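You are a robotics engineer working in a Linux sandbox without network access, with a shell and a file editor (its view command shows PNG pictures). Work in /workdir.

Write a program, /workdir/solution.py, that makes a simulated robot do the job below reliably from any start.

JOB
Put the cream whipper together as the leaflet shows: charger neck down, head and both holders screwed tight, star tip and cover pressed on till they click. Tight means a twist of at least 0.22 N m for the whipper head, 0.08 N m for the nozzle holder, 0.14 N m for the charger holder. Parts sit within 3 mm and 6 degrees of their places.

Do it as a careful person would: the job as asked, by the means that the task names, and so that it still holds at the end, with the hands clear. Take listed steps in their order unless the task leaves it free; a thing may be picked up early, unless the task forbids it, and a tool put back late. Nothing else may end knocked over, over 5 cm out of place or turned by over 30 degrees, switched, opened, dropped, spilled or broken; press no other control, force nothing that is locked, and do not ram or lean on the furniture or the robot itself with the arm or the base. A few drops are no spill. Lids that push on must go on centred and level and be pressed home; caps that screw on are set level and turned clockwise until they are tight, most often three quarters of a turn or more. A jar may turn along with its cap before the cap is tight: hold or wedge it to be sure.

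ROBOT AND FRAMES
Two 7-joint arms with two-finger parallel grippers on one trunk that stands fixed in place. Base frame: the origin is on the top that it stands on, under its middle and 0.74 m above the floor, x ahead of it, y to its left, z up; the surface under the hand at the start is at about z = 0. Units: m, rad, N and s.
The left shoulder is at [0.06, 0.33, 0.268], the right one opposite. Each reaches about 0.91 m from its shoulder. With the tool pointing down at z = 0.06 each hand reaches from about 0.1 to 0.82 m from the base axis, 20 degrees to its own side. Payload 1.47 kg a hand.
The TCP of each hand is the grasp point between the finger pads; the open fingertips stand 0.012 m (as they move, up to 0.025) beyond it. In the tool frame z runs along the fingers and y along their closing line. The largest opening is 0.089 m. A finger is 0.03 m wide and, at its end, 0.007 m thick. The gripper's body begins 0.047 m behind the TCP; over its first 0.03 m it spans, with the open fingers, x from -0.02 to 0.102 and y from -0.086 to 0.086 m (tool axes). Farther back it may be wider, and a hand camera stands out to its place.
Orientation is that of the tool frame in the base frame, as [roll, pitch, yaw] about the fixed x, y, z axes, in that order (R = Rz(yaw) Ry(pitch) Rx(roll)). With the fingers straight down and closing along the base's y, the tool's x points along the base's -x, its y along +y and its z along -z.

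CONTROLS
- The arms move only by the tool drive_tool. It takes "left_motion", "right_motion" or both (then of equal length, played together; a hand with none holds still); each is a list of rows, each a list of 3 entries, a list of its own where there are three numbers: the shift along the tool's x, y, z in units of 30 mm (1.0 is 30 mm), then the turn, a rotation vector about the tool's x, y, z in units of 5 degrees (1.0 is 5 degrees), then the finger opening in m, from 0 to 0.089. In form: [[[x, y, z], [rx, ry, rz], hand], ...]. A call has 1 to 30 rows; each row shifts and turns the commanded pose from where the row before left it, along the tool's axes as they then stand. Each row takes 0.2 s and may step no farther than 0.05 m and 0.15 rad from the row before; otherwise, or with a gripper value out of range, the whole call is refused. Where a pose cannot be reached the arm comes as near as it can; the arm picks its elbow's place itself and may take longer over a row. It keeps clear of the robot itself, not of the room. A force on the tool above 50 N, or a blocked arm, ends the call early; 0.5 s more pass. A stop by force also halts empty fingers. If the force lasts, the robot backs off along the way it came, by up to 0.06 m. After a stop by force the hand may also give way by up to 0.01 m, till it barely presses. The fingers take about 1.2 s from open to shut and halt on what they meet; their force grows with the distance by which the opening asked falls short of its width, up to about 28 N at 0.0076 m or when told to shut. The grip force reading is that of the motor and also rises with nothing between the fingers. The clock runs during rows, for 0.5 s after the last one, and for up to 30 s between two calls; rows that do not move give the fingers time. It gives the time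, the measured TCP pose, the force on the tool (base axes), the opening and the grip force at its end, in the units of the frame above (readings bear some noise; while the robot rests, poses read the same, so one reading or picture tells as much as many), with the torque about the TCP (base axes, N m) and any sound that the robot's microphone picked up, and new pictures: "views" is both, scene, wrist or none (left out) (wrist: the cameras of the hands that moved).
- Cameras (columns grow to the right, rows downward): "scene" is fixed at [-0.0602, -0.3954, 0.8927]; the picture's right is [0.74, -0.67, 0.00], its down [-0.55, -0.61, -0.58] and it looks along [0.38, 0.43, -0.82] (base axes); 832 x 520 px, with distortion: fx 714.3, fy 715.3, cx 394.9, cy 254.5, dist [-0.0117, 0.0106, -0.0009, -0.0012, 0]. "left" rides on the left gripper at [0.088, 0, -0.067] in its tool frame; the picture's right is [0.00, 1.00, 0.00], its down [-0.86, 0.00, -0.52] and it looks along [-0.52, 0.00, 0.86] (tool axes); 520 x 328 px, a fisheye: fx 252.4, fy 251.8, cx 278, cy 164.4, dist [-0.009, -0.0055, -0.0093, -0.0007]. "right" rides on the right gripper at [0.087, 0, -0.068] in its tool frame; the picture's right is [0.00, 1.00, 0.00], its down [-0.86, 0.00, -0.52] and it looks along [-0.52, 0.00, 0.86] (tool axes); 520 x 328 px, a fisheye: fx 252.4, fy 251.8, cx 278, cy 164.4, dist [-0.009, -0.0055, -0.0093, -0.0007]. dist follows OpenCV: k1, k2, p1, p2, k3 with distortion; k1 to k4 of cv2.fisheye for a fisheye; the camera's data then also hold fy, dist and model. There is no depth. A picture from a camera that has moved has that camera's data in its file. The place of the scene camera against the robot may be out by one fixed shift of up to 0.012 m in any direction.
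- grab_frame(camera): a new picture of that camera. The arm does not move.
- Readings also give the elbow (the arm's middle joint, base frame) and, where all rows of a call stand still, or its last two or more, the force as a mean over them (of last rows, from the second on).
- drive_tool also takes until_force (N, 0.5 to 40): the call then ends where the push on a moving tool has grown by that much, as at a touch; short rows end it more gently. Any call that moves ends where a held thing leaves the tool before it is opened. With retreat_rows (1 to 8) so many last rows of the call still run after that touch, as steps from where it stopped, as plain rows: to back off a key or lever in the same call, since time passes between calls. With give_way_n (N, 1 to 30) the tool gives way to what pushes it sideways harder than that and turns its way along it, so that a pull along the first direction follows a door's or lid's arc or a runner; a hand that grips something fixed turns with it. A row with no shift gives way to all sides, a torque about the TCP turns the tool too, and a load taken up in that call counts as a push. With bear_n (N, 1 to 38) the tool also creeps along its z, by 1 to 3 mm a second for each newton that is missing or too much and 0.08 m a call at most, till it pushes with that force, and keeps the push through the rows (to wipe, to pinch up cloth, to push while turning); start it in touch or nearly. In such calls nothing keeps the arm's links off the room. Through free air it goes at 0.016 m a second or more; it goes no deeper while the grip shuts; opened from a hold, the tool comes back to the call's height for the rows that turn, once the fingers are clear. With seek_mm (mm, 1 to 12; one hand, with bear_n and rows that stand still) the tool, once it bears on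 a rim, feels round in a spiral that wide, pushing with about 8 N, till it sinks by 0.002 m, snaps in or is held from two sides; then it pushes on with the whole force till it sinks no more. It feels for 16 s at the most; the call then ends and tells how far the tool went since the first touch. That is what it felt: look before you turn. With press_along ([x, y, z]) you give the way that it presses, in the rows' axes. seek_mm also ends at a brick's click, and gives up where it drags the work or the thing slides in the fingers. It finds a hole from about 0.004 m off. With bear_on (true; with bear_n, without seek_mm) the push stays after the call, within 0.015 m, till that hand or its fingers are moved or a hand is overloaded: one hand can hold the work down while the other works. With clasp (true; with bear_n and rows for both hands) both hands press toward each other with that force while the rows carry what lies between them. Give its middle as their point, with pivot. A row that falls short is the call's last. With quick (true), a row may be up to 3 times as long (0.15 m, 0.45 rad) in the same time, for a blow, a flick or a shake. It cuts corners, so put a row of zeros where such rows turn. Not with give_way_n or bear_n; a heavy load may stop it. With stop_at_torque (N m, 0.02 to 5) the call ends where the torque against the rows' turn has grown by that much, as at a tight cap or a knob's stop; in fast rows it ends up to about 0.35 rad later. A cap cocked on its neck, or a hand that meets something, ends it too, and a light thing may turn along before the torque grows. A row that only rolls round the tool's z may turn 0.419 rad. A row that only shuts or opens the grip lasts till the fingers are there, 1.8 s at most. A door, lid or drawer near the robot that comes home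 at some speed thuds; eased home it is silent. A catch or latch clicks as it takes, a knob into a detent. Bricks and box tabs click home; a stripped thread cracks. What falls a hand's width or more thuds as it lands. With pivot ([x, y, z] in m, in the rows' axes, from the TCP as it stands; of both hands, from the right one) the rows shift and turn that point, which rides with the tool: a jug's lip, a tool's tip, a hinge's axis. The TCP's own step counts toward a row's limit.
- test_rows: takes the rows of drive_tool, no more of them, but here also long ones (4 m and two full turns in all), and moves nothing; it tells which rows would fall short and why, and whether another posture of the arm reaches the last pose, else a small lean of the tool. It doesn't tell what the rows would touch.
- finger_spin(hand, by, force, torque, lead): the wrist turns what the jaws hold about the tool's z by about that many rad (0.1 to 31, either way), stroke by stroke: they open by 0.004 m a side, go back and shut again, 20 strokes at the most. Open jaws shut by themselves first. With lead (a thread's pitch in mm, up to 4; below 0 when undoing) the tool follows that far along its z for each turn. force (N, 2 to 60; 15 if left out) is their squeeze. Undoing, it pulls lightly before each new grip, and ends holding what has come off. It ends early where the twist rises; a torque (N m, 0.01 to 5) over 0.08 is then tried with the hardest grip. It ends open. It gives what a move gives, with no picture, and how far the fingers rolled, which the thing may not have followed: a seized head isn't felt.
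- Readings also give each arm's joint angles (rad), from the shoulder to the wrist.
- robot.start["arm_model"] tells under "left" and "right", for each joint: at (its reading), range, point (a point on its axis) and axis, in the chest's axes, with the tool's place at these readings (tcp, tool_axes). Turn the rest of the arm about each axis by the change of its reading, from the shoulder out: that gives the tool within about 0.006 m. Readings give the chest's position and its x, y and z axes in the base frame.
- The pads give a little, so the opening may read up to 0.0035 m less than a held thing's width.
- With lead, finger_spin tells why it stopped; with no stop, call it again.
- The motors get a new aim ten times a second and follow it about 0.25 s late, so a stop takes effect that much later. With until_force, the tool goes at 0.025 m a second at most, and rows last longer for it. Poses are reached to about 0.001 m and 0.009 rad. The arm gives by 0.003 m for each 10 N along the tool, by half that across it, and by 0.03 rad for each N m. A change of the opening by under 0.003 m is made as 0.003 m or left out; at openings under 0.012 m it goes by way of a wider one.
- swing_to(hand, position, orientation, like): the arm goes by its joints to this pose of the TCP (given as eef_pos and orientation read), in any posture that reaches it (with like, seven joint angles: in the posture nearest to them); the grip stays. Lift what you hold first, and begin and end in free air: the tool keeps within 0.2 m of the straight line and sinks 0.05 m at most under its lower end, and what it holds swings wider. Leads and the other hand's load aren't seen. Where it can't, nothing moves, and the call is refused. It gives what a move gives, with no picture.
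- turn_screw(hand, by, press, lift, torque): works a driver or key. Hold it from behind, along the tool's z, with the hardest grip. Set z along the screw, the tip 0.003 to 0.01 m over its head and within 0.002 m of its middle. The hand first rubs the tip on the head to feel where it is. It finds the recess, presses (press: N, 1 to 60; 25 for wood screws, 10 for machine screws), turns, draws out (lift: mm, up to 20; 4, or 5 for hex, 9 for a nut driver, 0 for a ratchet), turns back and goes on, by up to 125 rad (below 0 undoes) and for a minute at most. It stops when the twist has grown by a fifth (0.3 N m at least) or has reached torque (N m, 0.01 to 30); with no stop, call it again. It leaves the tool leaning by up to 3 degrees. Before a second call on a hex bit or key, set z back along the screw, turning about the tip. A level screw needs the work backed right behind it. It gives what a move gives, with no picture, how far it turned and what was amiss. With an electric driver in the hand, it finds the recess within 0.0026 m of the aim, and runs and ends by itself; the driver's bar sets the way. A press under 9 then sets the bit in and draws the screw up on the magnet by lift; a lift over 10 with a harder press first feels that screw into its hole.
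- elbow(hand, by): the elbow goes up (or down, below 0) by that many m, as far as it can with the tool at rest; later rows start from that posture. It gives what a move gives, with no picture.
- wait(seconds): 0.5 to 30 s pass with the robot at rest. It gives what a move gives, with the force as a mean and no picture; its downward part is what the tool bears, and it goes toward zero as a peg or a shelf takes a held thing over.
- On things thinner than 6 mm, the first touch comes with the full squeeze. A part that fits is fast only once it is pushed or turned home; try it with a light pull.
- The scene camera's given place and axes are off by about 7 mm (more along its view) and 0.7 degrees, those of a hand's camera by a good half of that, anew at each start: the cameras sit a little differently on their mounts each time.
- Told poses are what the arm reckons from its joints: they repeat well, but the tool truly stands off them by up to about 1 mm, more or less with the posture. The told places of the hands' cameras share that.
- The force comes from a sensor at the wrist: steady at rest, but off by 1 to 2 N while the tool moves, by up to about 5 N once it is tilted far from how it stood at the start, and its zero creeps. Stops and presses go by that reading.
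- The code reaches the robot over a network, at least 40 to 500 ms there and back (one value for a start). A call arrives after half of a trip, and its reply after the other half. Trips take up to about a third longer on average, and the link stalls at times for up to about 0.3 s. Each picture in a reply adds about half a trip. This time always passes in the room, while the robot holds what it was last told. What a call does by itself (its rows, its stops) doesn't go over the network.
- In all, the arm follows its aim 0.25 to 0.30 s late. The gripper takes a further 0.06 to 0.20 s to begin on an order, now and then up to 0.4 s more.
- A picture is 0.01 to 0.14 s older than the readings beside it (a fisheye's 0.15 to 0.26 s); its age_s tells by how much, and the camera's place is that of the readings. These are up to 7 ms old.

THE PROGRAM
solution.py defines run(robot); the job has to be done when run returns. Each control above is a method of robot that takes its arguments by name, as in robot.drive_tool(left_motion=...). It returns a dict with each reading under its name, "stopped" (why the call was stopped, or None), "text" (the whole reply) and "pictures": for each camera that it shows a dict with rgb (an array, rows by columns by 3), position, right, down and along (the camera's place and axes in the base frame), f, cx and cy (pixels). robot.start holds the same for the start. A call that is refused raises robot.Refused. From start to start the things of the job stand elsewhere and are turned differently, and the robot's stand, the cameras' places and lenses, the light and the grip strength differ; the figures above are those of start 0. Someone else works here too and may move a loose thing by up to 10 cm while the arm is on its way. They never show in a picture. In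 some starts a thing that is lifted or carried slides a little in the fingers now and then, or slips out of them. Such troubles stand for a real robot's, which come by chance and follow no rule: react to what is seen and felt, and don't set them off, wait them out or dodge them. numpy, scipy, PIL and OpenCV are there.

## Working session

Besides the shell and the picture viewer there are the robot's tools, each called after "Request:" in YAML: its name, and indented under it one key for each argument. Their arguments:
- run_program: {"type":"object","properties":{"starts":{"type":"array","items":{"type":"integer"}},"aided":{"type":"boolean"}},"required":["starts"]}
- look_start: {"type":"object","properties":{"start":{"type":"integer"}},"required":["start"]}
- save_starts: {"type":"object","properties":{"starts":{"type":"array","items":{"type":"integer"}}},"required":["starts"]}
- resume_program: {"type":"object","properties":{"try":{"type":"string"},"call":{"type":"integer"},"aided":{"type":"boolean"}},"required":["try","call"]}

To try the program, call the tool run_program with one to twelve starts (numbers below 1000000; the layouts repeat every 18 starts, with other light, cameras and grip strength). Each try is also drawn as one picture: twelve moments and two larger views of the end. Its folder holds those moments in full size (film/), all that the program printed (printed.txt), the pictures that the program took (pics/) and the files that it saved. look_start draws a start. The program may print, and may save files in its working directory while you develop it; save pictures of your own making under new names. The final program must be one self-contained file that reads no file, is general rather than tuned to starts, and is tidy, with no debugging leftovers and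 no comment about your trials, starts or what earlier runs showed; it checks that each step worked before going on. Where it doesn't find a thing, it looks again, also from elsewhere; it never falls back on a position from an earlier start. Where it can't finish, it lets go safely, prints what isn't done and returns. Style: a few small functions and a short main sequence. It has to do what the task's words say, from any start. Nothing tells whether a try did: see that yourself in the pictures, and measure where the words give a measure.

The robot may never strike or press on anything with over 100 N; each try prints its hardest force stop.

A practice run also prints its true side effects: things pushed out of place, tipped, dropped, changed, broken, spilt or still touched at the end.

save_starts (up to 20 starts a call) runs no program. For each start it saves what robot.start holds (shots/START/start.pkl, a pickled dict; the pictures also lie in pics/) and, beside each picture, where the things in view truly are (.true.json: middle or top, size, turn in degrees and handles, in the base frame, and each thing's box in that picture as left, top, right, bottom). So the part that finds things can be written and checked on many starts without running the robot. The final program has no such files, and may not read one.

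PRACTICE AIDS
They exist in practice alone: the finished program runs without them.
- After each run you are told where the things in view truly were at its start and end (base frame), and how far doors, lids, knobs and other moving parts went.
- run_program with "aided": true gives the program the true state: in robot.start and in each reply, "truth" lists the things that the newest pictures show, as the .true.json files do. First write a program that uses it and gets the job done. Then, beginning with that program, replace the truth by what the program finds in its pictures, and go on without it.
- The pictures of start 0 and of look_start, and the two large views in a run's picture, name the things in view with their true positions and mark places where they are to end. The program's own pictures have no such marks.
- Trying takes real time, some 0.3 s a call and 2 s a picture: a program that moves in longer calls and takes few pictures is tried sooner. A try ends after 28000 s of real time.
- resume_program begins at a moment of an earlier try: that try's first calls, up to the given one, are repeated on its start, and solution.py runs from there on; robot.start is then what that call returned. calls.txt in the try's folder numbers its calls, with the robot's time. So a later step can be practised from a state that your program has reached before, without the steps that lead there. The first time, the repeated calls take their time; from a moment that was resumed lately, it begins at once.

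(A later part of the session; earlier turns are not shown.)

```bash
cd /workdir; cat src/g_steps.py
```

```text
# ---------------------------------------------------------------- the steps

# In the whipper's frame, in mm: the part's axis, the height where it is let go and that of its seat.
# Then the twist that makes it tight, whether it clicks home, and the opening of the fingers that press it.
Step = collections.namedtuple("Step", "name x rest seat twist clicks opening", defaults=(0, False, 0))
STEPS = [Step("sleeve", 0, 88, 11.7, opening=53.5),
         Step("measuring tube", 0, 82.6, 82.6),
         Step("gasket", 0, 132, 120, opening=36),
         Step("head", 0, 113, 107, twist=0.22),
         Step("piston", NOZZLE_PORT, 140, 140),
         Step("nozzle holder", NOZZLE_PORT, 160, 154, twist=0.08),
         Step("charger", CHARGER_PORT, 140, 140),
         Step("charger holder", CHARGER_PORT, 153, 147, twist=0.14),
         Step("star tip", NOZZLE_PORT, 190.4, 184, clicks=True),
         Step("cover", NOZZLE_PORT, 197.5, 196, clicks=True)]


def proud(cell, step):
    """By how many mm the part stands above its seat."""
    return cell.seats[step.name][2, 3] / MM - step.seat


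def inspect(cell, step, views):
    """See whether the part sits on the whipper, and how high. If it is askew it counts as loose, if unseen as lost."""
    believed = cell.parts.get(step.name)
    cell.mount(step.name, None)
    whipper, slack = cell.whipper, FREE * [0.2, 0.2, 0.3, 0.15, 0.15, 0.3]
    starts = [PARTS[step.name].at(whipper.pose @ mm(step.x, 0, z)) for z in np.arange(step.seat, step.rest + 9, 4)]
    part = best_of([(fit(views, {part: slack}, cell.things, reaches=(5, 3, 2))[0], part)
                    for part in starts + [believed] * bool(believed)])[1]
    score = fit(views, {part: slack, whipper: LEVEL * 0.2}, cell.furniture, reaches=(3, 2), drift=0.3 * MM)[0]
    if step.name == "head" and score > SEEN:
        cell.face(part.pose)
    x, y, z = (inv(whipper.pose) @ part.pose)[:3, 3] / MM
    if score > SEEN and np.hypot(x - step.x, y) < 3 and z < step.rest + 5 and part.axis[2] > np.cos(rad(12)):
        cell.mount(step.name, mm(step.x, 0, z))
    else:
        note(cell, step.name, score, part)


def check(cell, step, views):
    inspect(cell, step, views)
    if step.name not in cell.seats:
        raise Trouble(f"the {step.name} does not sit right")


def find_in_hand(arm, views):
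    """The load where the pictures show it; it may have slid or turned between the fingers."""
    def fitted(part):
        return fit(views, {part: FREE * [0.3, 0.3, 0.3, 0.2, 0.2, 0.3]}, arm.cell.things, reaches=(6, 3, 2))[0], part

    best, closing = fitted(arm.carried[0]), arm.pose[:3, 1]
    grip = place(arm.pose, 0.015 * Z[None])[0]
    for _ in range(3):
        part, across = best[1], np.cross(closing, best[1].axis)
        slides = [*np.outer([5, 10], [*part.axis * MM, 0, 0, 0]), np.r_[6 * MM * across, 0, 0, 0], np.r_[0, 0, 0, 0.22 * closing]]
        other = best_of([fitted(part.at(twisted(part.pose, sign * slide, grip))) for slide in slides for sign in (1, -1)])
        if other[0] < best[0] + 0.025:
            break
        best = other
    return best[1]


def line_up(arm, step, height):
    """Bring the load upright over its place, with its lower end at that height, by what both cameras show."""
    cell = arm.cell
    for tries in range(6):
        views = [arm.look(), arm.other.look()]
        if not arm.holding:
            raise Trouble(f"the {step.name} slipped out of the fingers")
        if not tries:
            sight(cell, views, cell.whipper, arm.carried)
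        part = find_in_hand(arm, views)
        loose = {part: FREE * [0.2, 0.2, 0.2, 0.13, 0.13, 0.3], cell.whipper: LEVEL * [0.3, 0.3, 0, 0, 0, 0.15]}
        if min(fit(views, loose, cell.furniture, reaches=(3, 2), drift=0.4 * MM)) < SEEN:
            raise Trouble(f"the {step.name} is not made out over the whipper")
        arm.load = part.at(inv(arm.pose) @ part.pose)
        error = (cell.whipper.pose @ mm(step.x, 0, height))[:3, 3] - part.pose[:3, 3]
        if norm(error[:2]) < (0.5 + 0.1 * tries) * MM and abs(error[2]) < 3 * MM and part.axis[2] > np.cos(rad(1 + 0.2 * tries)):
            return
        goal = twisted(arm.pose, np.r_[error, np.cross(part.axis, Z)], part.pose[:3, 3])
        if clearance(place(goal, arm.hand.surface), arm.obstacles()) < MM:
            break
        arm.line(goal)
    raise Trouble(f"the {step.name} cannot be lined up")


def lower(arm, step):
    """Lower the load till it rests, and tell whether that is as deep as it should be."""
    for _ in range(3):
        way = arm.carried[0].pose[2, 3] - arm.cell.whipper.pose[2, 3] - (step.rest - 2) * MM
        if way > 3.5 * MM:
            arm.line(shifted(arm.pose, -way * Z), step=1.5 * MM, until_force=3)
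    return arm.carried[0].pose[2, 3] - arm.cell.whipper.pose[2, 3] < (step.rest + 4.5) * MM


def push(arm, most, enough):
    """Push straight down, giving way to side forces, till `enough` says so or the force is the most allowed; then ease off."""
    free = arm.reading("ft_force")
    for _ in range(60):
        force = arm.reading("ft_force") - free
        if force[2] > most or enough(force[2]):
            break
        arm.drive([((force * [0.1, 0.1, 0] - 1.5 * Z) * MM @ arm.pose[:3, :3], 0 * Z)])
    if ease := int(max(force[2], 0) / 2.8):
        arm.drive([(2 * MM * Z @ arm.pose[:3, :3], 0 * Z)] * ease)


def awkwardness(cell):
    """For each heading of the head, how hard it is for the arm near the star tip to come at the nozzle from its free side."""
    arm = min(cell.arms, key=lambda arm: norm(arm.points[0] - cell.parts.get("star tip", cell.whipper).centre))
    tools = cell.whipper.pose @ SPINS @ mm(NOZZLE_PORT, 0, 200, turn(-rad(70) * Y) @ DOWN)
    strain = np.min([arm.reach(tools @ roll, [*cell.room, *cell.things])[1] for roll in SPINS[::12]], 0)
    return ndimage.uniform_filter1d(np.minimum(strain, 5), 5, mode="wrap")


def put_on(cell, step):
    """Fetch the part, line it up over its place, lower it and let go."""
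    if step.name in cell.seats:
        return
    costs = awkwardness(cell) if step.name == "head" else 0
    arm = next((arm for arm in cell.arms if arm.load), None) or fetch(cell, step.name, cell.whipper.pose @ mm(step.x, 0, step.rest) @ SPINS)
    below = norm(cell.whipper.surface[:, :2] - [step.x * MM, 0], axis=1) < arm.load.solids[0][0].radius + 4 * MM
    hover = cell.whipper.surface[below, 2].max() / MM + 7
    tools = cell.whipper.pose @ mm(step.x, 0, step.rest) @ SPINS @ inv(arm.load.pose)
    room = room_for(tools, arm.reading("opening") / MM, 7, cell.things, 3 * MM)
    costs += np.where(room >= room.max() - MM, 0.3 * arm.reach(tools, [*cell.room, *cell.things])[1], np.inf)
    arm.other.park()
    arm.go(shifted(tools, (hover + 15 - step.rest) * MM * Z), costs, 3 * MM)
    watch(arm, (cell.whipper.pose @ mm(step.x, 0, hover))[:3, 3])
    for tries in range(3):
        line_up(arm, step, hover)
        if lower(arm, step):
            break
        arm.line(shifted(arm.pose, ((hover + 5) * MM - arm.carried[0].pose[2, 3]) * Z), step=0.008)
    else:
        raise Trouble(f"the {step.name} does not go down into its place")
    if step.name == "head":
        cell.face(arm.carried[0].pose)
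    if step.clicks:
        push(arm, 15, lambda force: cell.clicked)
    release(arm)
    check(cell, step, [arm.look(), arm.other.look()])


def come_over(arm, step, height, width, spare, wound_back=0):
    """Bring the hand, pointing down, over the part. Returns the tool pose with the fingertips at that height on the part."""
    cell = arm.cell
    holds = SPINS @ frame((height + fingertip(width * MM)) * Z, DOWN)
    tools = cell.piece(step.name).pose @ holds
    room = room_for(tools, width + spare / 3, spare * 2 / 3, [cell.whipper, arm.other.hand], 4 * MM)
    arm.rise()
    arm.grip((width + spare) * MM)
    above = shifted(tools, (cell.whipper.surface[:, 2].max() + 0.012 - cell.seats[step.name][2, 3] - height) * Z)
    costs = np.where(room >= room.max() - 0.5 * MM, wound_back * np.abs(arm.roll(arm.reach(above, arm.obstacles())[0]) + 2.6), np.inf)
    chosen = arm.go(above, costs, 4 * MM)
    sight(cell, [arm.look()], cell.whipper)
    return cell.piece(step.name).pose @ holds[chosen]


def press_home(cell, step):
    """Press the part down with the fingertips if it has not gone home by itself."""
    if proud(cell, step) < 2.5 and (cell.clicked or not step.clicks):
        return
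    cell.park()
    arm, top = cell.nearest_arm(cell.whipper.centre), PARTS[step.name].solids[0][0].height
    descend(arm, come_over(arm, step, top + 4 * MM, step.opening, 0), step.name)
    home = cell.whipper.pose[2, 3] + (step.seat + 1.5) * MM + top + fingertip(step.opening * MM)
    push(arm, 37, lambda force: cell.clicked if step.clicks else force > 14 and arm.pose[2, 3] < home)
    arm.rise()
    check(cell, step, look_round(cell, cell.piece(step.name)))
    if proud(cell, step) > 2.5 or step.clicks and not cell.clicked:
        raise Trouble(f"the {step.name} has not gone home")


@contextlib.contextmanager
def bottle_held(cell):
    """One hand holds the bottle from the side, between sleeve and shoulder. Gives the other arm."""
    holds = mm(0, 0, 74, turn(rad(np.arange(0, 360, 5))[:, None] * Z) @ turn(rad(88) * Y) @ DOWN) @ frame(-0.015 * Z)
    things, back = [*cell.room, *cell.things], frame(-0.06 * Z)
    tools = cell.whipper.pose @ holds
    room = np.min([clearance(place(tools @ frame(-way * Z), gripper(70).surface), things) for way in (0, 0.03, 0.06)], 0)
    above, costs = frame(cell.whipper.pose[:3, 3] + 0.17 * Z, DOWN)[None], []
    for arm in cell.arms:
        worker = arm.other.body(arm.other.reach(above, things)[0][0])
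        postures, strains = zip(*[arm.reach(goals, things) for goals in (tools, tools @ back)])
        crowding = 30 * (0.18 - clearance(arm.links(postures[1])[:, :9], [worker], 0.18))
        costs.append(np.where(room > 5 * MM, np.max(strains, 0) + crowding, np.inf))
    side = np.min(costs, 1).argmin()
    arm = cell.arms[side]
    cell.park()
    arm.grip(0.07)
    hold = holds[arm.go(tools @ back, costs[side], 4 * MM)]
    sight(cell, [arm.look()], cell.whipper)
    try:
        arm.line(cell.whipper.pose @ hold @ back)
        descend(arm, cell.whipper.pose @ hold, "bottle")
        arm.grip(0.044)
        if not arm.holding:
            raise Trouble("the fingers did not close on the bottle")
        yield arm.other
    finally:
        arm.grip(0.07)
        arm.line(cell.whipper.pose @ hold @ back)


def stroke(arm, tight, zero):
    """Turn the grip clockwise as far as the wrist goes, creeping once the twist rises. Returns whether the thread is tight."""
    def twist():
        return arm.reading("ft_torque")[2] - zero

    while (count := min(int((2.6 - arm.roll(arm.posture)) / rad(5)), 30)) > 0:
        if arm.drive([(0 * Z, rad(5) * Z)] * count, bear_n=3, stop_at_torque=0.1) or twist() > 0.09:
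            twists = []
            while arm.roll(arm.posture) < 2.9 and (len(twists) < 5 or np.mean(twists[-3:]) > 0.075):
                arm.drive([(0 * Z, rad(1) * Z)] * 2)
                twists.append(twist())
                if len(twists) > 1 and np.mean(twists[-3:]) > tight * (1.7 if len(twists) < 16 else 1.35):
                    return True
                if len(twists) > 24:
                    return False
    return False


def screw_tight(cell, step):
    """Screw the part down, stroke by stroke, while the other hand holds the bottle."""
    width, _, _, top = bands(step.name)[0]
    with bottle_held(cell) as arm:
        for _ in range(8):
            descend(arm, come_over(arm, step, top - 0.012, width / MM, 12, wound_back=1), step.name)
            zero, before, spread_open = arm.reading("ft_torque")[2], arm.pose, arm.opening
            try:
                arm.grip(0)
                tight = stroke(arm, step.twist, zero)
                part = arm.pose @ inv(before) @ cell.piece(step.name).pose
            finally:
                arm.grip(spread_open)
            cell.mount(step.name, mm(step.x, 0, max((part[2, 3] - cell.whipper.pose[2, 3]) / MM, step.seat)))
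            if step.name == "head":
                cell.face(part)
            arm.rise()
            if tight:
                break
        else:
            raise Trouble(f"the {step.name} does not get tight")
    cell.park()
    check(cell, step, look_round(cell, cell.piece(step.name)))
    if proud(cell, step) > 2.5:
        raise Trouble(f"the {step.name} is tight but has not gone down")


def take_stock(cell, step, tries):
    """After trouble: get the hands clear, and see where the whipper is and whether the part is on it."""
    for arm in cell.arms:
        if not arm.holding:
            arm.load = None
        arm.rise()
    cell.park()
    views = locate(cell, "bottle")
    if loaded := [arm for arm in cell.arms if arm.load]:
        if tries % 2 == 0:
            put_down(loaded[0])
    elif step.name not in cell.parts or cell.parts[step.name].pose[2, 3] > 0.08:
        inspect(cell, step, views)


def fit_part(cell, step):
    """Do one step of the leaflet, trying again if it goes wrong."""
    cell.clicked = False
    for tries in range(6):
        try:
            if tries:
                take_stock(cell, step, tries)
            put_on(cell, step)
            (screw_tight if step.twist else press_home)(cell, step)
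            return cell.mount(step.name, mm(step.x, 0, step.seat))
        except Trouble as trouble:
            print(f"Trouble with the {step.name}: {trouble}.")
    raise Trouble(f"the {step.name} could not be fitted")


def get_bearings(cell):
    """Find the furniture and the parts, and have a close look at the bottle."""
    for tries in range(3):
        with contextlib.suppress(Trouble):
            survey(cell, again=tries > 0)
            return locate(cell, "bottle")
    raise Trouble("the work place is not made out")


def clear_hands(cell):
    for arm in cell.arms:
        with contextlib.suppress(Trouble):
            if arm.load and arm.holding:
                put_down(arm)
    for arm in [*sorted(cell.arms, key=lambda arm: -arm.pose[2, 3])] * 2:
        with contextlib.suppress(Trouble):
            arm.park()


def run(robot):
    cell, left_to_do = Cell(robot), list(STEPS)
    try:
        get_bearings(cell)
        while left_to_do:
            fit_part(cell, left_to_do[0])
            left_to_do.pop(0)
        print("The whipper is put together.")
    except Trouble as trouble:
        print(f"Stopped, since {trouble}. Not fitted: {', '.join(step.name for step in left_to_do)}.")
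    clear_hands(cell)
```

```bash
cd /workdir; cat src/e_tracking.py
```

```text
# ---------------------------------------------------------------- keeping track of things

SEEN = 0.3
# Where a hand looks from in a survey: x, outward y and height of the tool in m, and its yaw and tilt in degrees.
SURVEY = [(0.36, 0.06, 0.26, 0, 0), (0.36, 0.24, 0.26, 10, -20), (0.34, 0.2, 0.24, 80, 0), (0.36, 0.36, 0.26, 100, -25),
          (0.33, 0.26, 0.26, 160, 0), (0.36, 0.06, 0.26, 190, -15), (0.24, 0.14, 0.26, 270, 10), (0.34, 0.32, 0.26, 290, 0)]


class Cell:
    """The robot and what is known of the things about it. `seats` holds the parts that are on the whipper, in its frame."""

    def __init__(self, robot):
        self.robot, self.state, self.clicked = robot, robot.start, False
        self.room, self.furniture = [TABLE, TRUNK, WALL.at(frame(0.43 * X)), UNSEEN], []
        self.parts, self.seats = {}, {}
        self.arms = [Arm(self, side) for side in ("left", "right")]

    @property
    def things(self):
        return [*self.furniture, *self.parts.values()]

    @property
    def whipper(self):
        return self.parts["bottle"]

    def piece(self, name):
        return PARTS[name].at(self.whipper.pose @ self.seats[name])

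    def model(self, name):
        if name != "bottle" or not self.seats:
            return PARTS[name]
        return Thing("whipper", BOTTLE.solids + [(solid, seat @ at) for piece, seat in self.seats.items()
                                                 for solid, at in PARTS[piece].solids])

    def mount(self, name, seat):
        """Count the part as a piece of the whipper, or no longer so if there is no seat."""
        self.parts.pop(name, None)
        self.seats = {piece: pose for piece, pose in {**self.seats, name: seat}.items() if pose is not None}
        self.parts["bottle"] = self.model("bottle").at(self.whipper.pose)

    def face(self, pose):
        """Give the whipper the heading of that pose of its head."""
        self.whipper.pose = frame(self.whipper.pose[:3, 3], axes_from(Z, pose[:3, 0]))

    def scene(self, name):
        return Scene(self.furniture, [part for other, part in self.parts.items() if other != name])

    def nearest_arm(self, point):
        return min(self.arms, key=lambda arm: norm(arm.points[0] - point) + 9 * bool(arm.load))

    def park(self):
        for arm in sorted(self.arms, key=lambda arm: -arm.pose[2, 3]):
            arm.park()


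def survey(cell, again=False):
    """Look over the whole table and find what is missing; from other places when it is done again."""
    views = []
    for arm in cell.arms:
        if not arm.load:
            arm.other.park()
            arm.rise()
            arm.grip(OPEN)
            for x, y, z, yaw, tilt in SURVEY + again * RNG.uniform(-1, 1, (len(SURVEY), 5)) * [0.03, 0.05, 0.02, 30, 8]:
                axes = turn(arm.outward * rad(yaw) * Z) @ turn(-rad(tilt) * Y) @ DOWN
                with contextlib.suppress(Trouble):
                    arm.go(frame([(x, arm.outward * y, z + up) for up in (0, 0.05, 0.1)], axes), np.arange(3))
                    views.append(arm.look())
    if not cell.furniture:
        cell.furniture = find_furniture(views)
        front = cell.furniture[2].pose
        cell.room = [TABLE, TRUNK, WALL.at(frame(front[:3, 3] * [1, 1, 0], axes_from(Z, front[:3, 0])))]
    known = {*cell.parts, *cell.seats, *[arm.load.name for arm in cell.arms if arm.load]}
    for name in [name for name in COLOURS if name in PARTS and name not in known]:
        note(cell, name, *search(views, cell.model(name), cell.scene(name)), SEEN - 0.05)


def note(cell, name, score, part, least=SEEN):
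    if score > least:
        cell.parts[name] = settled(part, cell.scene(name)) if name == "bottle" else part


def apart(angles, other):
    return np.abs((angles - other + np.pi) % (2 * np.pi) - np.pi)


def bearing(vector):
    return np.arctan2(vector[..., 1], vector[..., 0])


def look_round(cell, part):
    """Close pictures of a part from three sides; a lying one is seen from both its ends."""
    target = part.centre + 0.04 * Z * (part.name == "whipper")
    arm, height = cell.nearest_arm(target), rad(58 if target[2] < 0.08 else 34)
    arm.other.park()
    arm.rise()
    arm.grip(OPEN)
    goals, choices = arm.viewpoints(target, rad(np.arange(0, 360, 20)), height + rad([0, 12, -12]), [0.19, 0.23], [0], [0, 0.3])
    costs = 2 * np.abs(choices[:, 1] - height) + 8 * choices[:, 2] + 0.5 * choices[:, 4]
    costs += 20 * np.maximum(CRUISE + 0.015 - goals[:, 2, 3], 0) + 0.8 * np.abs(np.cross(heading(choices[:, 0]), part.axis)[:, 2])
    views = []
    for _ in range(3):
        chosen = arm.go(goals, costs)
        costs = costs + np.maximum(rad(100) - apart(choices[:, 0], choices[chosen, 0]), 0)
        views.append(arm.look())
    return views


def review(cell, views, name):
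    """Fit a part and its neighbours to close pictures of it. What has moved is sought; the part is lost if it is not found."""
    target = cell.parts.pop(name)
    note(cell, name, *best_fit(views, [target], cell.scene(name)))
    if name not in cell.parts:
        note(cell, name, *search(views, target, cell.scene(name)))
    for other, part in list(cell.parts.items()):
        if other != name and norm((part.centre - target.centre)[:2]) < 0.15 and len(nearest_views(views, part)) > 1:
            result = refined(views, part, cell.scene(other))
            if result[0] > SEEN - 0.08:
                note(cell, other, *result, SEEN + 0.1)
            else:
                note(cell, other, *search(views, part, cell.scene(other)), SEEN + 0.1)


def locate(cell, name):
    """Make sure where a part is, looking for it all over the table if need be. Returns close pictures of it."""
    for _ in range(5):
        if name not in cell.parts:
            survey(cell, again=True)
        if part := cell.parts.get(name):
            review(cell, views := look_round(cell, part), name)
            if name in cell.parts and norm(cell.parts[name].centre - part.centre) < 0.025:
                return views
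    raise Trouble(f"the {name} is not to be found")


def watch(arm, target):
    """Bring the other hand's camera to where it sees the target from another side than this hand's does."""
    own = bearing((arm.pose @ arm.camera.mount)[:3, 3] - target)
    goals, choices = arm.other.viewpoints(target, own + rad(np.r_[-135:-44:15, 45:136:15]), rad([12, 24, 36]), [0.15, 0.18, 0.22],
                                          rad([0, 90, -90, 180]), [-0.3, 0, 0.15])
    eyes = (goals @ arm.other.camera.mount)[:, :3, 3]
    sight = target + (eyes - target)[:, None] * np.linspace(0.12, 0.9, 25)[:, None]
    blocked = np.maximum(6 * MM - clearance(sight, [arm.hand, *arm.cell.things]), 0)
    costs = 0.6 * np.abs(apart(choices[:, 0], own) - rad(100)) + np.abs(choices[:, 1] - rad(22)) + 10 * choices[:, 2]
    arm.other.grip(OPEN)
    arm.other.go(goals, costs + 0.5 * np.abs(choices[:, 4]) + 200 * blocked, 0.022)


def sight(cell, views, thing, others=()):
    """Set a thing's place right, just before a hand goes for it."""
    others = [other for other in (*cell.things, *others) if other is not thing]
    if fit(views, {thing: LEVEL * [0.3, 0.3, 0, 0, 0, 0.15]}, others, reaches=(8, 4, 2))[0] < SEEN - 0.08:
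        raise Trouble(f"the {thing.name} is not where it was")
```

```bash
cd /workdir; cat src/a_geometry.py src/b_shapes.py
```

```text
import collections
import contextlib
import copy
import functools
import itertools

import cv2
import numpy as np
from scipy import ndimage
from scipy.sparse import csgraph
from scipy.spatial.transform import Rotation

MM = 0.001
X, Y, Z = np.eye(3)
inv, norm, rad = np.linalg.inv, np.linalg.norm, np.radians
RNG = np.random.default_rng(0)


class Trouble(Exception):
    """A step did not go as planned."""


# ---------------------------------------------------------------- geometry

def turn(vector):
    return Rotation.from_rotvec(vector).as_matrix()


def frame(origin=(0, 0, 0), axes=np.eye(3)):
    pose = np.tile(np.eye(4), np.broadcast_shapes(np.shape(origin)[:-1], np.shape(axes)[:-2]) + (1, 1))
    pose[..., :3, :3], pose[..., :3, 3] = axes, origin
    return pose


def unit(vector):
    return vector / np.maximum(norm(vector, axis=-1, keepdims=True), 1e-12)


def axes_from(z, x):
    """Axes with the given z, and with x as near to the given x as can be."""
    z = unit(np.asarray(z, float))
    y = unit(np.cross(z, x))
    return np.array([np.cross(y, z), y, z]).T


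def angles_of(pose):
    """Roll, pitch and yaw."""
    yaw = np.arctan2(pose[1, 0], pose[0, 0])
    rest = turn(-yaw * Z) @ pose[:3, :3]
    return [np.arctan2(-rest[1, 2], rest[1, 1]), np.arctan2(-rest[2, 0], rest[0, 0]), yaw]


def heading(angle):
    return np.stack([np.cos(angle), np.sin(angle), 0 * angle], -1)


def place(pose, points):
    return (pose[..., :3, :3] @ points.swapaxes(-1, -2) + pose[..., :3, 3:]).swapaxes(-1, -2)


def shifted(pose, by):
    return frame(pose[..., :3, 3] + by, pose[..., :3, :3])


def twisted(pose, twist, about=None):
    """The pose shifted by twist[:3] and turned by twist[3:] about a point."""
    about = pose[:3, 3] if about is None else about
    return frame(about + twist[:3], turn(twist[3:])) @ frame(-about) @ pose


def grid(*ranges):
    return np.stack(np.meshgrid(*ranges, indexing="ij"), -1)


def spread(a, b, step):
    """Evenly spaced points between a and b."""
    count = max(1, round(norm(b - a) / step))
    return a + (b - a) * (np.arange(count)[:, None] + 0.5) / count


class Lathe:
    """A turned solid. Its outline is (radius, height) in mm, counterclockwise."""
    CELL, MARGIN = 0.2 * MM, 4 * MM

    def __init__(self, *outline):
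        self.outline = np.array(outline, float) * MM
        self.sides = [(a, b) for a, b in zip(self.outline, np.roll(self.outline, -1, 0)) if a[0] + b[0] > 0]
        self.radius, self.height = self.outline.max(0)
        self.low = np.array([0, self.outline[:, 1].min() - self.MARGIN])
        cells = grid(*[np.arange(a, b + self.MARGIN, self.CELL) for a, b in zip(self.low, self.outline.max(0))])
        gap, inside = np.inf, False
        for a, b in self.sides:
            along = np.clip((cells - a) @ (b - a) / ((b - a) @ (b - a)), 0, 1)[..., None]
            gap = np.minimum(gap, norm(cells - a - along * (b - a), axis=-1))
            if a[1] != b[1]:
                wall = np.interp(cells[..., 1], *np.array(sorted([a[::-1].tolist(), b[::-1].tolist()])).T)
                inside ^= ((a[1] > cells[..., 1]) != (b[1] > cells[..., 1])) & (cells[..., 0] < wall)
        self.field = np.where(inside, -gap, gap)
        self.surface = np.vstack([self.ring(r, z, 4 * MM) for a, b in self.sides for r, z in spread(a, b, 4 * MM)])

    @staticmethod
    def ring(radius, height, step):
        count = int(np.clip(2 * np.pi * radius / step, 8, 48))
        return heading(np.arange(count) * 2 * np.pi / count) * radius + height * Z

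    def gap(self, points):
        cell = (np.stack([np.hypot(points[..., 0], points[..., 1]), points[..., 2]], -1) - self.low) / self.CELL
        near = np.clip(cell, 0, np.array(self.field.shape) - 1)
        index = (near + 0.5).astype(int)
        return self.field[index[..., 0], index[..., 1]] + norm(cell - near, axis=-1) * self.CELL

    def contour(self, eye, step=2 * MM):
        """Points and tangents of the rims and the outline as seen from eye."""
        normals = [unit(np.array([b[1] - a[1], a[0] - b[0]])) for a, b in self.sides]
        reach, bearing = np.hypot(*eye[:2]), np.arctan2(eye[1], eye[0])
        points, tangents = [], []
        for k, ((a, b), normal) in enumerate(zip(self.sides, normals)):
            level = normal @ (a - [0, eye[2]])
            if abs(level) < abs(normal[0]) * reach and normal @ [1, 0] > 0:
                for out in heading(bearing + np.array([1, -1]) * np.arccos(level / (normal[0] * reach))):
                    line = spread(a, b, step) @ [out, Z]
                    points.append(line)
                    tangents.append(np.tile(unit((b - a) @ [out, Z]), (len(line), 1)))
            before = normals[k - 1]
            if a[0] > 0 and before[0] * normal[1] > before[1] * normal[0]:
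                rim = self.ring(*a, step)
                sight = np.c_[rim[:, :2] @ eye[:2] / a[0] - a[0], np.full(len(rim), eye[2] - a[1])]
                faces = (sight @ before > 0).astype(int) + (sight @ normal > 0)
                rim = rim[(faces == 1) | (faces == 2) & (before @ normal < 0.5)]
                points.append(rim)
                tangents.append(unit(np.cross(Z, rim)))
        return np.vstack(points), np.vstack(tangents)


class Box:
    """A block between two corners, in mm."""

    def __init__(self, low, high):
        self.low, self.high = np.array(low) * MM, np.array(high) * MM

    @property
    def surface(self):
        step = max(self.high - self.low) / 9
        cells = grid(*[np.linspace(a, b, 2 + int((b - a) / step)) for a, b in zip(self.low, self.high)]).reshape(-1, 3)
        return cells[self.gap(cells) > -1e-6]

    def gap(self, points):
        out = np.maximum(self.low - points, points - self.high)
        return norm(np.maximum(out, 0), axis=-1) + np.minimum(out.max(-1), 0)

    def contour(self, eye, step=8 * MM):
        """Points and tangents of those edges of the top face that stand against the background."""
        corners = np.array([self.low, self.high])[[[0, 0, 1], [1, 0, 1], [1, 1, 1], [0, 1, 1]], range(3)]
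        points, tangents = [np.zeros((0, 3))], [np.zeros((0, 3))]
        for a, b in zip(corners, np.roll(corners, -1, 0)):
            if np.cross(b - a, Z) @ (eye - a) < 0 < eye[2] - a[2]:
                points.append(spread(a, b, step))
                tangents.append(np.tile(unit(b - a), (len(points[-1]), 1)))
        return np.vstack(points), np.vstack(tangents)


class Balls:
    """A chain of spheres."""

    def __init__(self, centres, radius):
        self.centres, self.radius = centres, radius
        self.surface = np.vstack([centres + radius * side for side in (X, Y, Z, -X, -Y, -Z)])

    def gap(self, points):
        return norm(points[..., None, :] - self.centres, axis=-1).min(-1) - self.radius


class Thing:
    """Solids, each with its own frame, that move as one."""

    def __init__(self, name, solids, pose=np.eye(4)):
        self.name, self.solids, self.pose = name, solids, pose
        self.surface = np.vstack([place(at, solid.surface) for solid, at in solids])
        self.corners = [place(at, grid(*zip(solid.surface.min(0) - 2 * MM, solid.surface.max(0) + 2 * MM)).reshape(-1, 3))
                        for solid, at in solids]
        self.middle = (self.surface.min(0) + self.surface.max(0)) / 2
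        self.size = norm(self.surface - self.middle, axis=1).max() + 3 * MM

    def at(self, pose):
        other = copy.copy(self)
        other.pose = pose
        return other

    @property
    def centre(self):
        return self.pose[:3, :3] @ self.middle + self.pose[:3, 3]

    @property
    def axis(self):
        return self.pose[:3, 2]

    def gap(self, points, within=0.03):
        """How far the points lie from the thing; far ones count as `within`."""
        flat = points.reshape(-1, 3).T
        gaps = np.full(flat.shape[1], float(within))
        for (solid, at), corners in zip(self.solids, self.corners):
            box, near = place(self.pose, corners), np.ones(len(gaps), bool)
            for values, low, high in zip(flat, box.min(0) - within, box.max(0) + within):
                near &= (low < values) & (values < high)
            if near.any():
                gaps[near] = np.minimum(gaps[near], solid.gap(place(inv(self.pose @ at), flat.T[near])))
        return gaps.reshape(points.shape[:-1])

    def contour(self, eye):
        points, tangents = [], []
        for solid, at in self.solids:
            pose = self.pose @ at
            p, t = solid.contour((eye - pose[:3, 3]) @ pose[:3, :3])
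            points.append(place(pose, p))
            tangents.append(t @ pose[:3, :3].T)
        return np.vstack(points), np.vstack(tangents)


# ---------------------------------------------------------------- the things of the job, in mm

HERE = np.eye(4)


def mm(x=0, y=0, z=0, axes=np.eye(3)):
    return frame(np.array([x, y, z]) * MM, axes)


def rod(a, b, radius):
    a, b = np.array(a, float), np.array(b, float)
    length = norm(b - a)
    return Lathe((0, 0), (radius, 0), (radius, length), (0, length)), mm(*a, axes_from(b - a, X))


def pipe(inner, outer, low, high):
    return Lathe((inner, low), (outer, low), (outer, high), (inner, high))


def turned(name, *outline):
    return Thing(name, [(Lathe(*outline), HERE)])


NOZZLE_PORT, CHARGER_PORT = -17.6, 14.3
BOTTLE = turned("bottle", (0, 0), (29.3, 0), (29.3, 10), (26, 10), (26, 93.5), (21.2, 106), (21.2, 118), (18.2, 118),
                (18.2, 4), (0, 4))
SLEEVE = turned("sleeve", (27.3, 0), (29.5, 0), (29.5, 45), (27.3, 45))
TUBE = turned("measuring tube", (12.3, 0), (15, 0), (17, 4), (17, 35.4), (21.2, 35.4), (21.2, 37.4), (14.6, 37.4),
              (14.6, 49.4), (12.3, 49.4))
GASKET = turned("gasket", (16.3, 0), (21.4, 0), (21.4, 5), (16.3, 5))
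HEAD = Thing("head", [(Lathe((23, 0), (28.7, 0), (28.7, 32.3), (0, 32.3), (0, 29), (23, 29)), HERE),
                      (Lathe((6.1, 32), (10.2, 32), (10.2, 47.4), (8, 47.4), (8, 55.4), (6.1, 55.4)), mm(NOZZLE_PORT)),
                      (pipe(10.1, 11.9, 32, 57.4), mm(CHARGER_PORT)),
                      rod((0, 21, 36.4), (0, 34.7, 35.3), 3), rod((0, 34.7, 35.3), (0, 46.3, 8.1), 3)])
PISTON = turned("piston", (0, 0), (4.5, 0), (4.5, 26.5), (4.8, 27.5), (4.8, 38), (0, 38))
NOZZLE_HOLDER = turned("nozzle holder", (9.5, 0), (11.2, 0), (11.2, 30), (5.6, 30), (5.6, 38), (0, 38), (0, 26), (9.5, 26))
CHARGER = turned("charger", (0, 0), (3.6, 0), (3.6, 8), (8.8, 17.7), (8.8, 58.8), (7.7, 61.6), (4.1, 64.6), (0, 65))
CHARGER_HOLDER = turned("charger holder", (13.4, 0), (14.9, 0), (14.9, 66.2), (11.4, 70), (0, 70), (0, 66), (13.4, 64))
TIP = turned("star tip", (7, 0), (9.6, 0), (9.6, 12), (7.4, 12), (7, 23.7), (3.8, 36), (2.8, 36), (5.5, 23.7), (5.5, 12), (7, 12))
COVER = turned("cover", (9.2, 0), (10.2, 0), (10.2, 29), (0, 29), (0, 27.5), (9.2, 27.5))
PARTS = {part.name: part for part in (BOTTLE, SLEEVE, TUBE, GASKET, HEAD, PISTON, NOZZLE_HOLDER, CHARGER, CHARGER_HOLDER, TIP, COVER)}

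BOARD = (Box((-135, -100, 0), (135, 100, 9)), HERE)
LEFT_BOARD = Thing("left board", [BOARD, (Lathe((0, 9), (18.3, 9), (18.3, 19), (15, 19), (15, 23.5), (0, 23.5)), mm(55, 50))])
RIGHT_BOARD = Thing("right board", [BOARD, (pipe(10.3, 15.8, 9, 37.5), mm(0, 55)), (pipe(6.8, 11.2, 9, 24.5), mm(-78, 55))])
LEAFLET = Thing("leaflet", [(Box((0, -210, -4), (300, 210, 0)), mm(0, 0, 5.5, turn(-rad(60) * Y)))])
WALL = Thing("wall and shelf", [(Box((205, -900, 0), (400, 900, 900)), HERE), (Box((60, 0, 550), (220, 700, 900)), HERE),
                                (Box((-80, 0, 660), (220, 700, 900)), HERE)])
TABLE = Thing("table", [(Box((-900, -900, -100), (900, 900, 0)), HERE)])
UNSEEN = Thing("what may stand there", [(Box((100, -700, 0), (700, 700, 150)), HERE), (Box((530, -700, 0), (700, 700, 280)), HERE)])
TRUNK = Thing("trunk", [(Box((-100, -50, 0), (56, 50, 115)), HERE), (Box((-25, -25, 0), (25, 25, 900)), HERE),
                        *[(Balls(spread(0 * Z, 0.3 * Z, 0.02), 0.065), mm(60, side * 330, -10)) for side in (1, -1)]])


def fingertip(opening):
    """How far the fingertips stand beyond the TCP, in m."""
    return np.sqrt(0.055 ** 2 - (opening / 2 - 0.009) ** 2) - 0.030


@functools.cache
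def gripper(opening):
    half, tip = opening / 2, fingertip(opening * MM) / MM
    finger = [(Box((-15, half, tip - 40), (15, half + 7, tip)), HERE),
              (Box((-12, half + 7, tip - 40), (12, half + 13, tip - 10)), HERE),
              (Box((-8, -9, 0), (8, 6, 47)), mm(0, half + 9, tip - 41, axes_from([0, 1, -1.05], X))),
              (Box((-13, -7, 0), (13, 7, 55)), mm(0, half + 8, tip - 41, axes_from([0, 12 - half, -tip - 30], X)))]
    body = [Box((-28, -53, -100), (28, 53, -45)), Box((-36, -50, -150), (36, 50, -100)),
            Box((-58, -18, -120), (-28, 18, -78)), Box((70, -14, -100), (108, 14, -68)), Box((36, -6, -125), (70, 6, -85))]
    mirror = frame(axes=turn(np.pi * Z))
    return Thing("hand", finger + [(box, mirror @ at) for box, at in finger] + [(box, HERE) for box in body])
```

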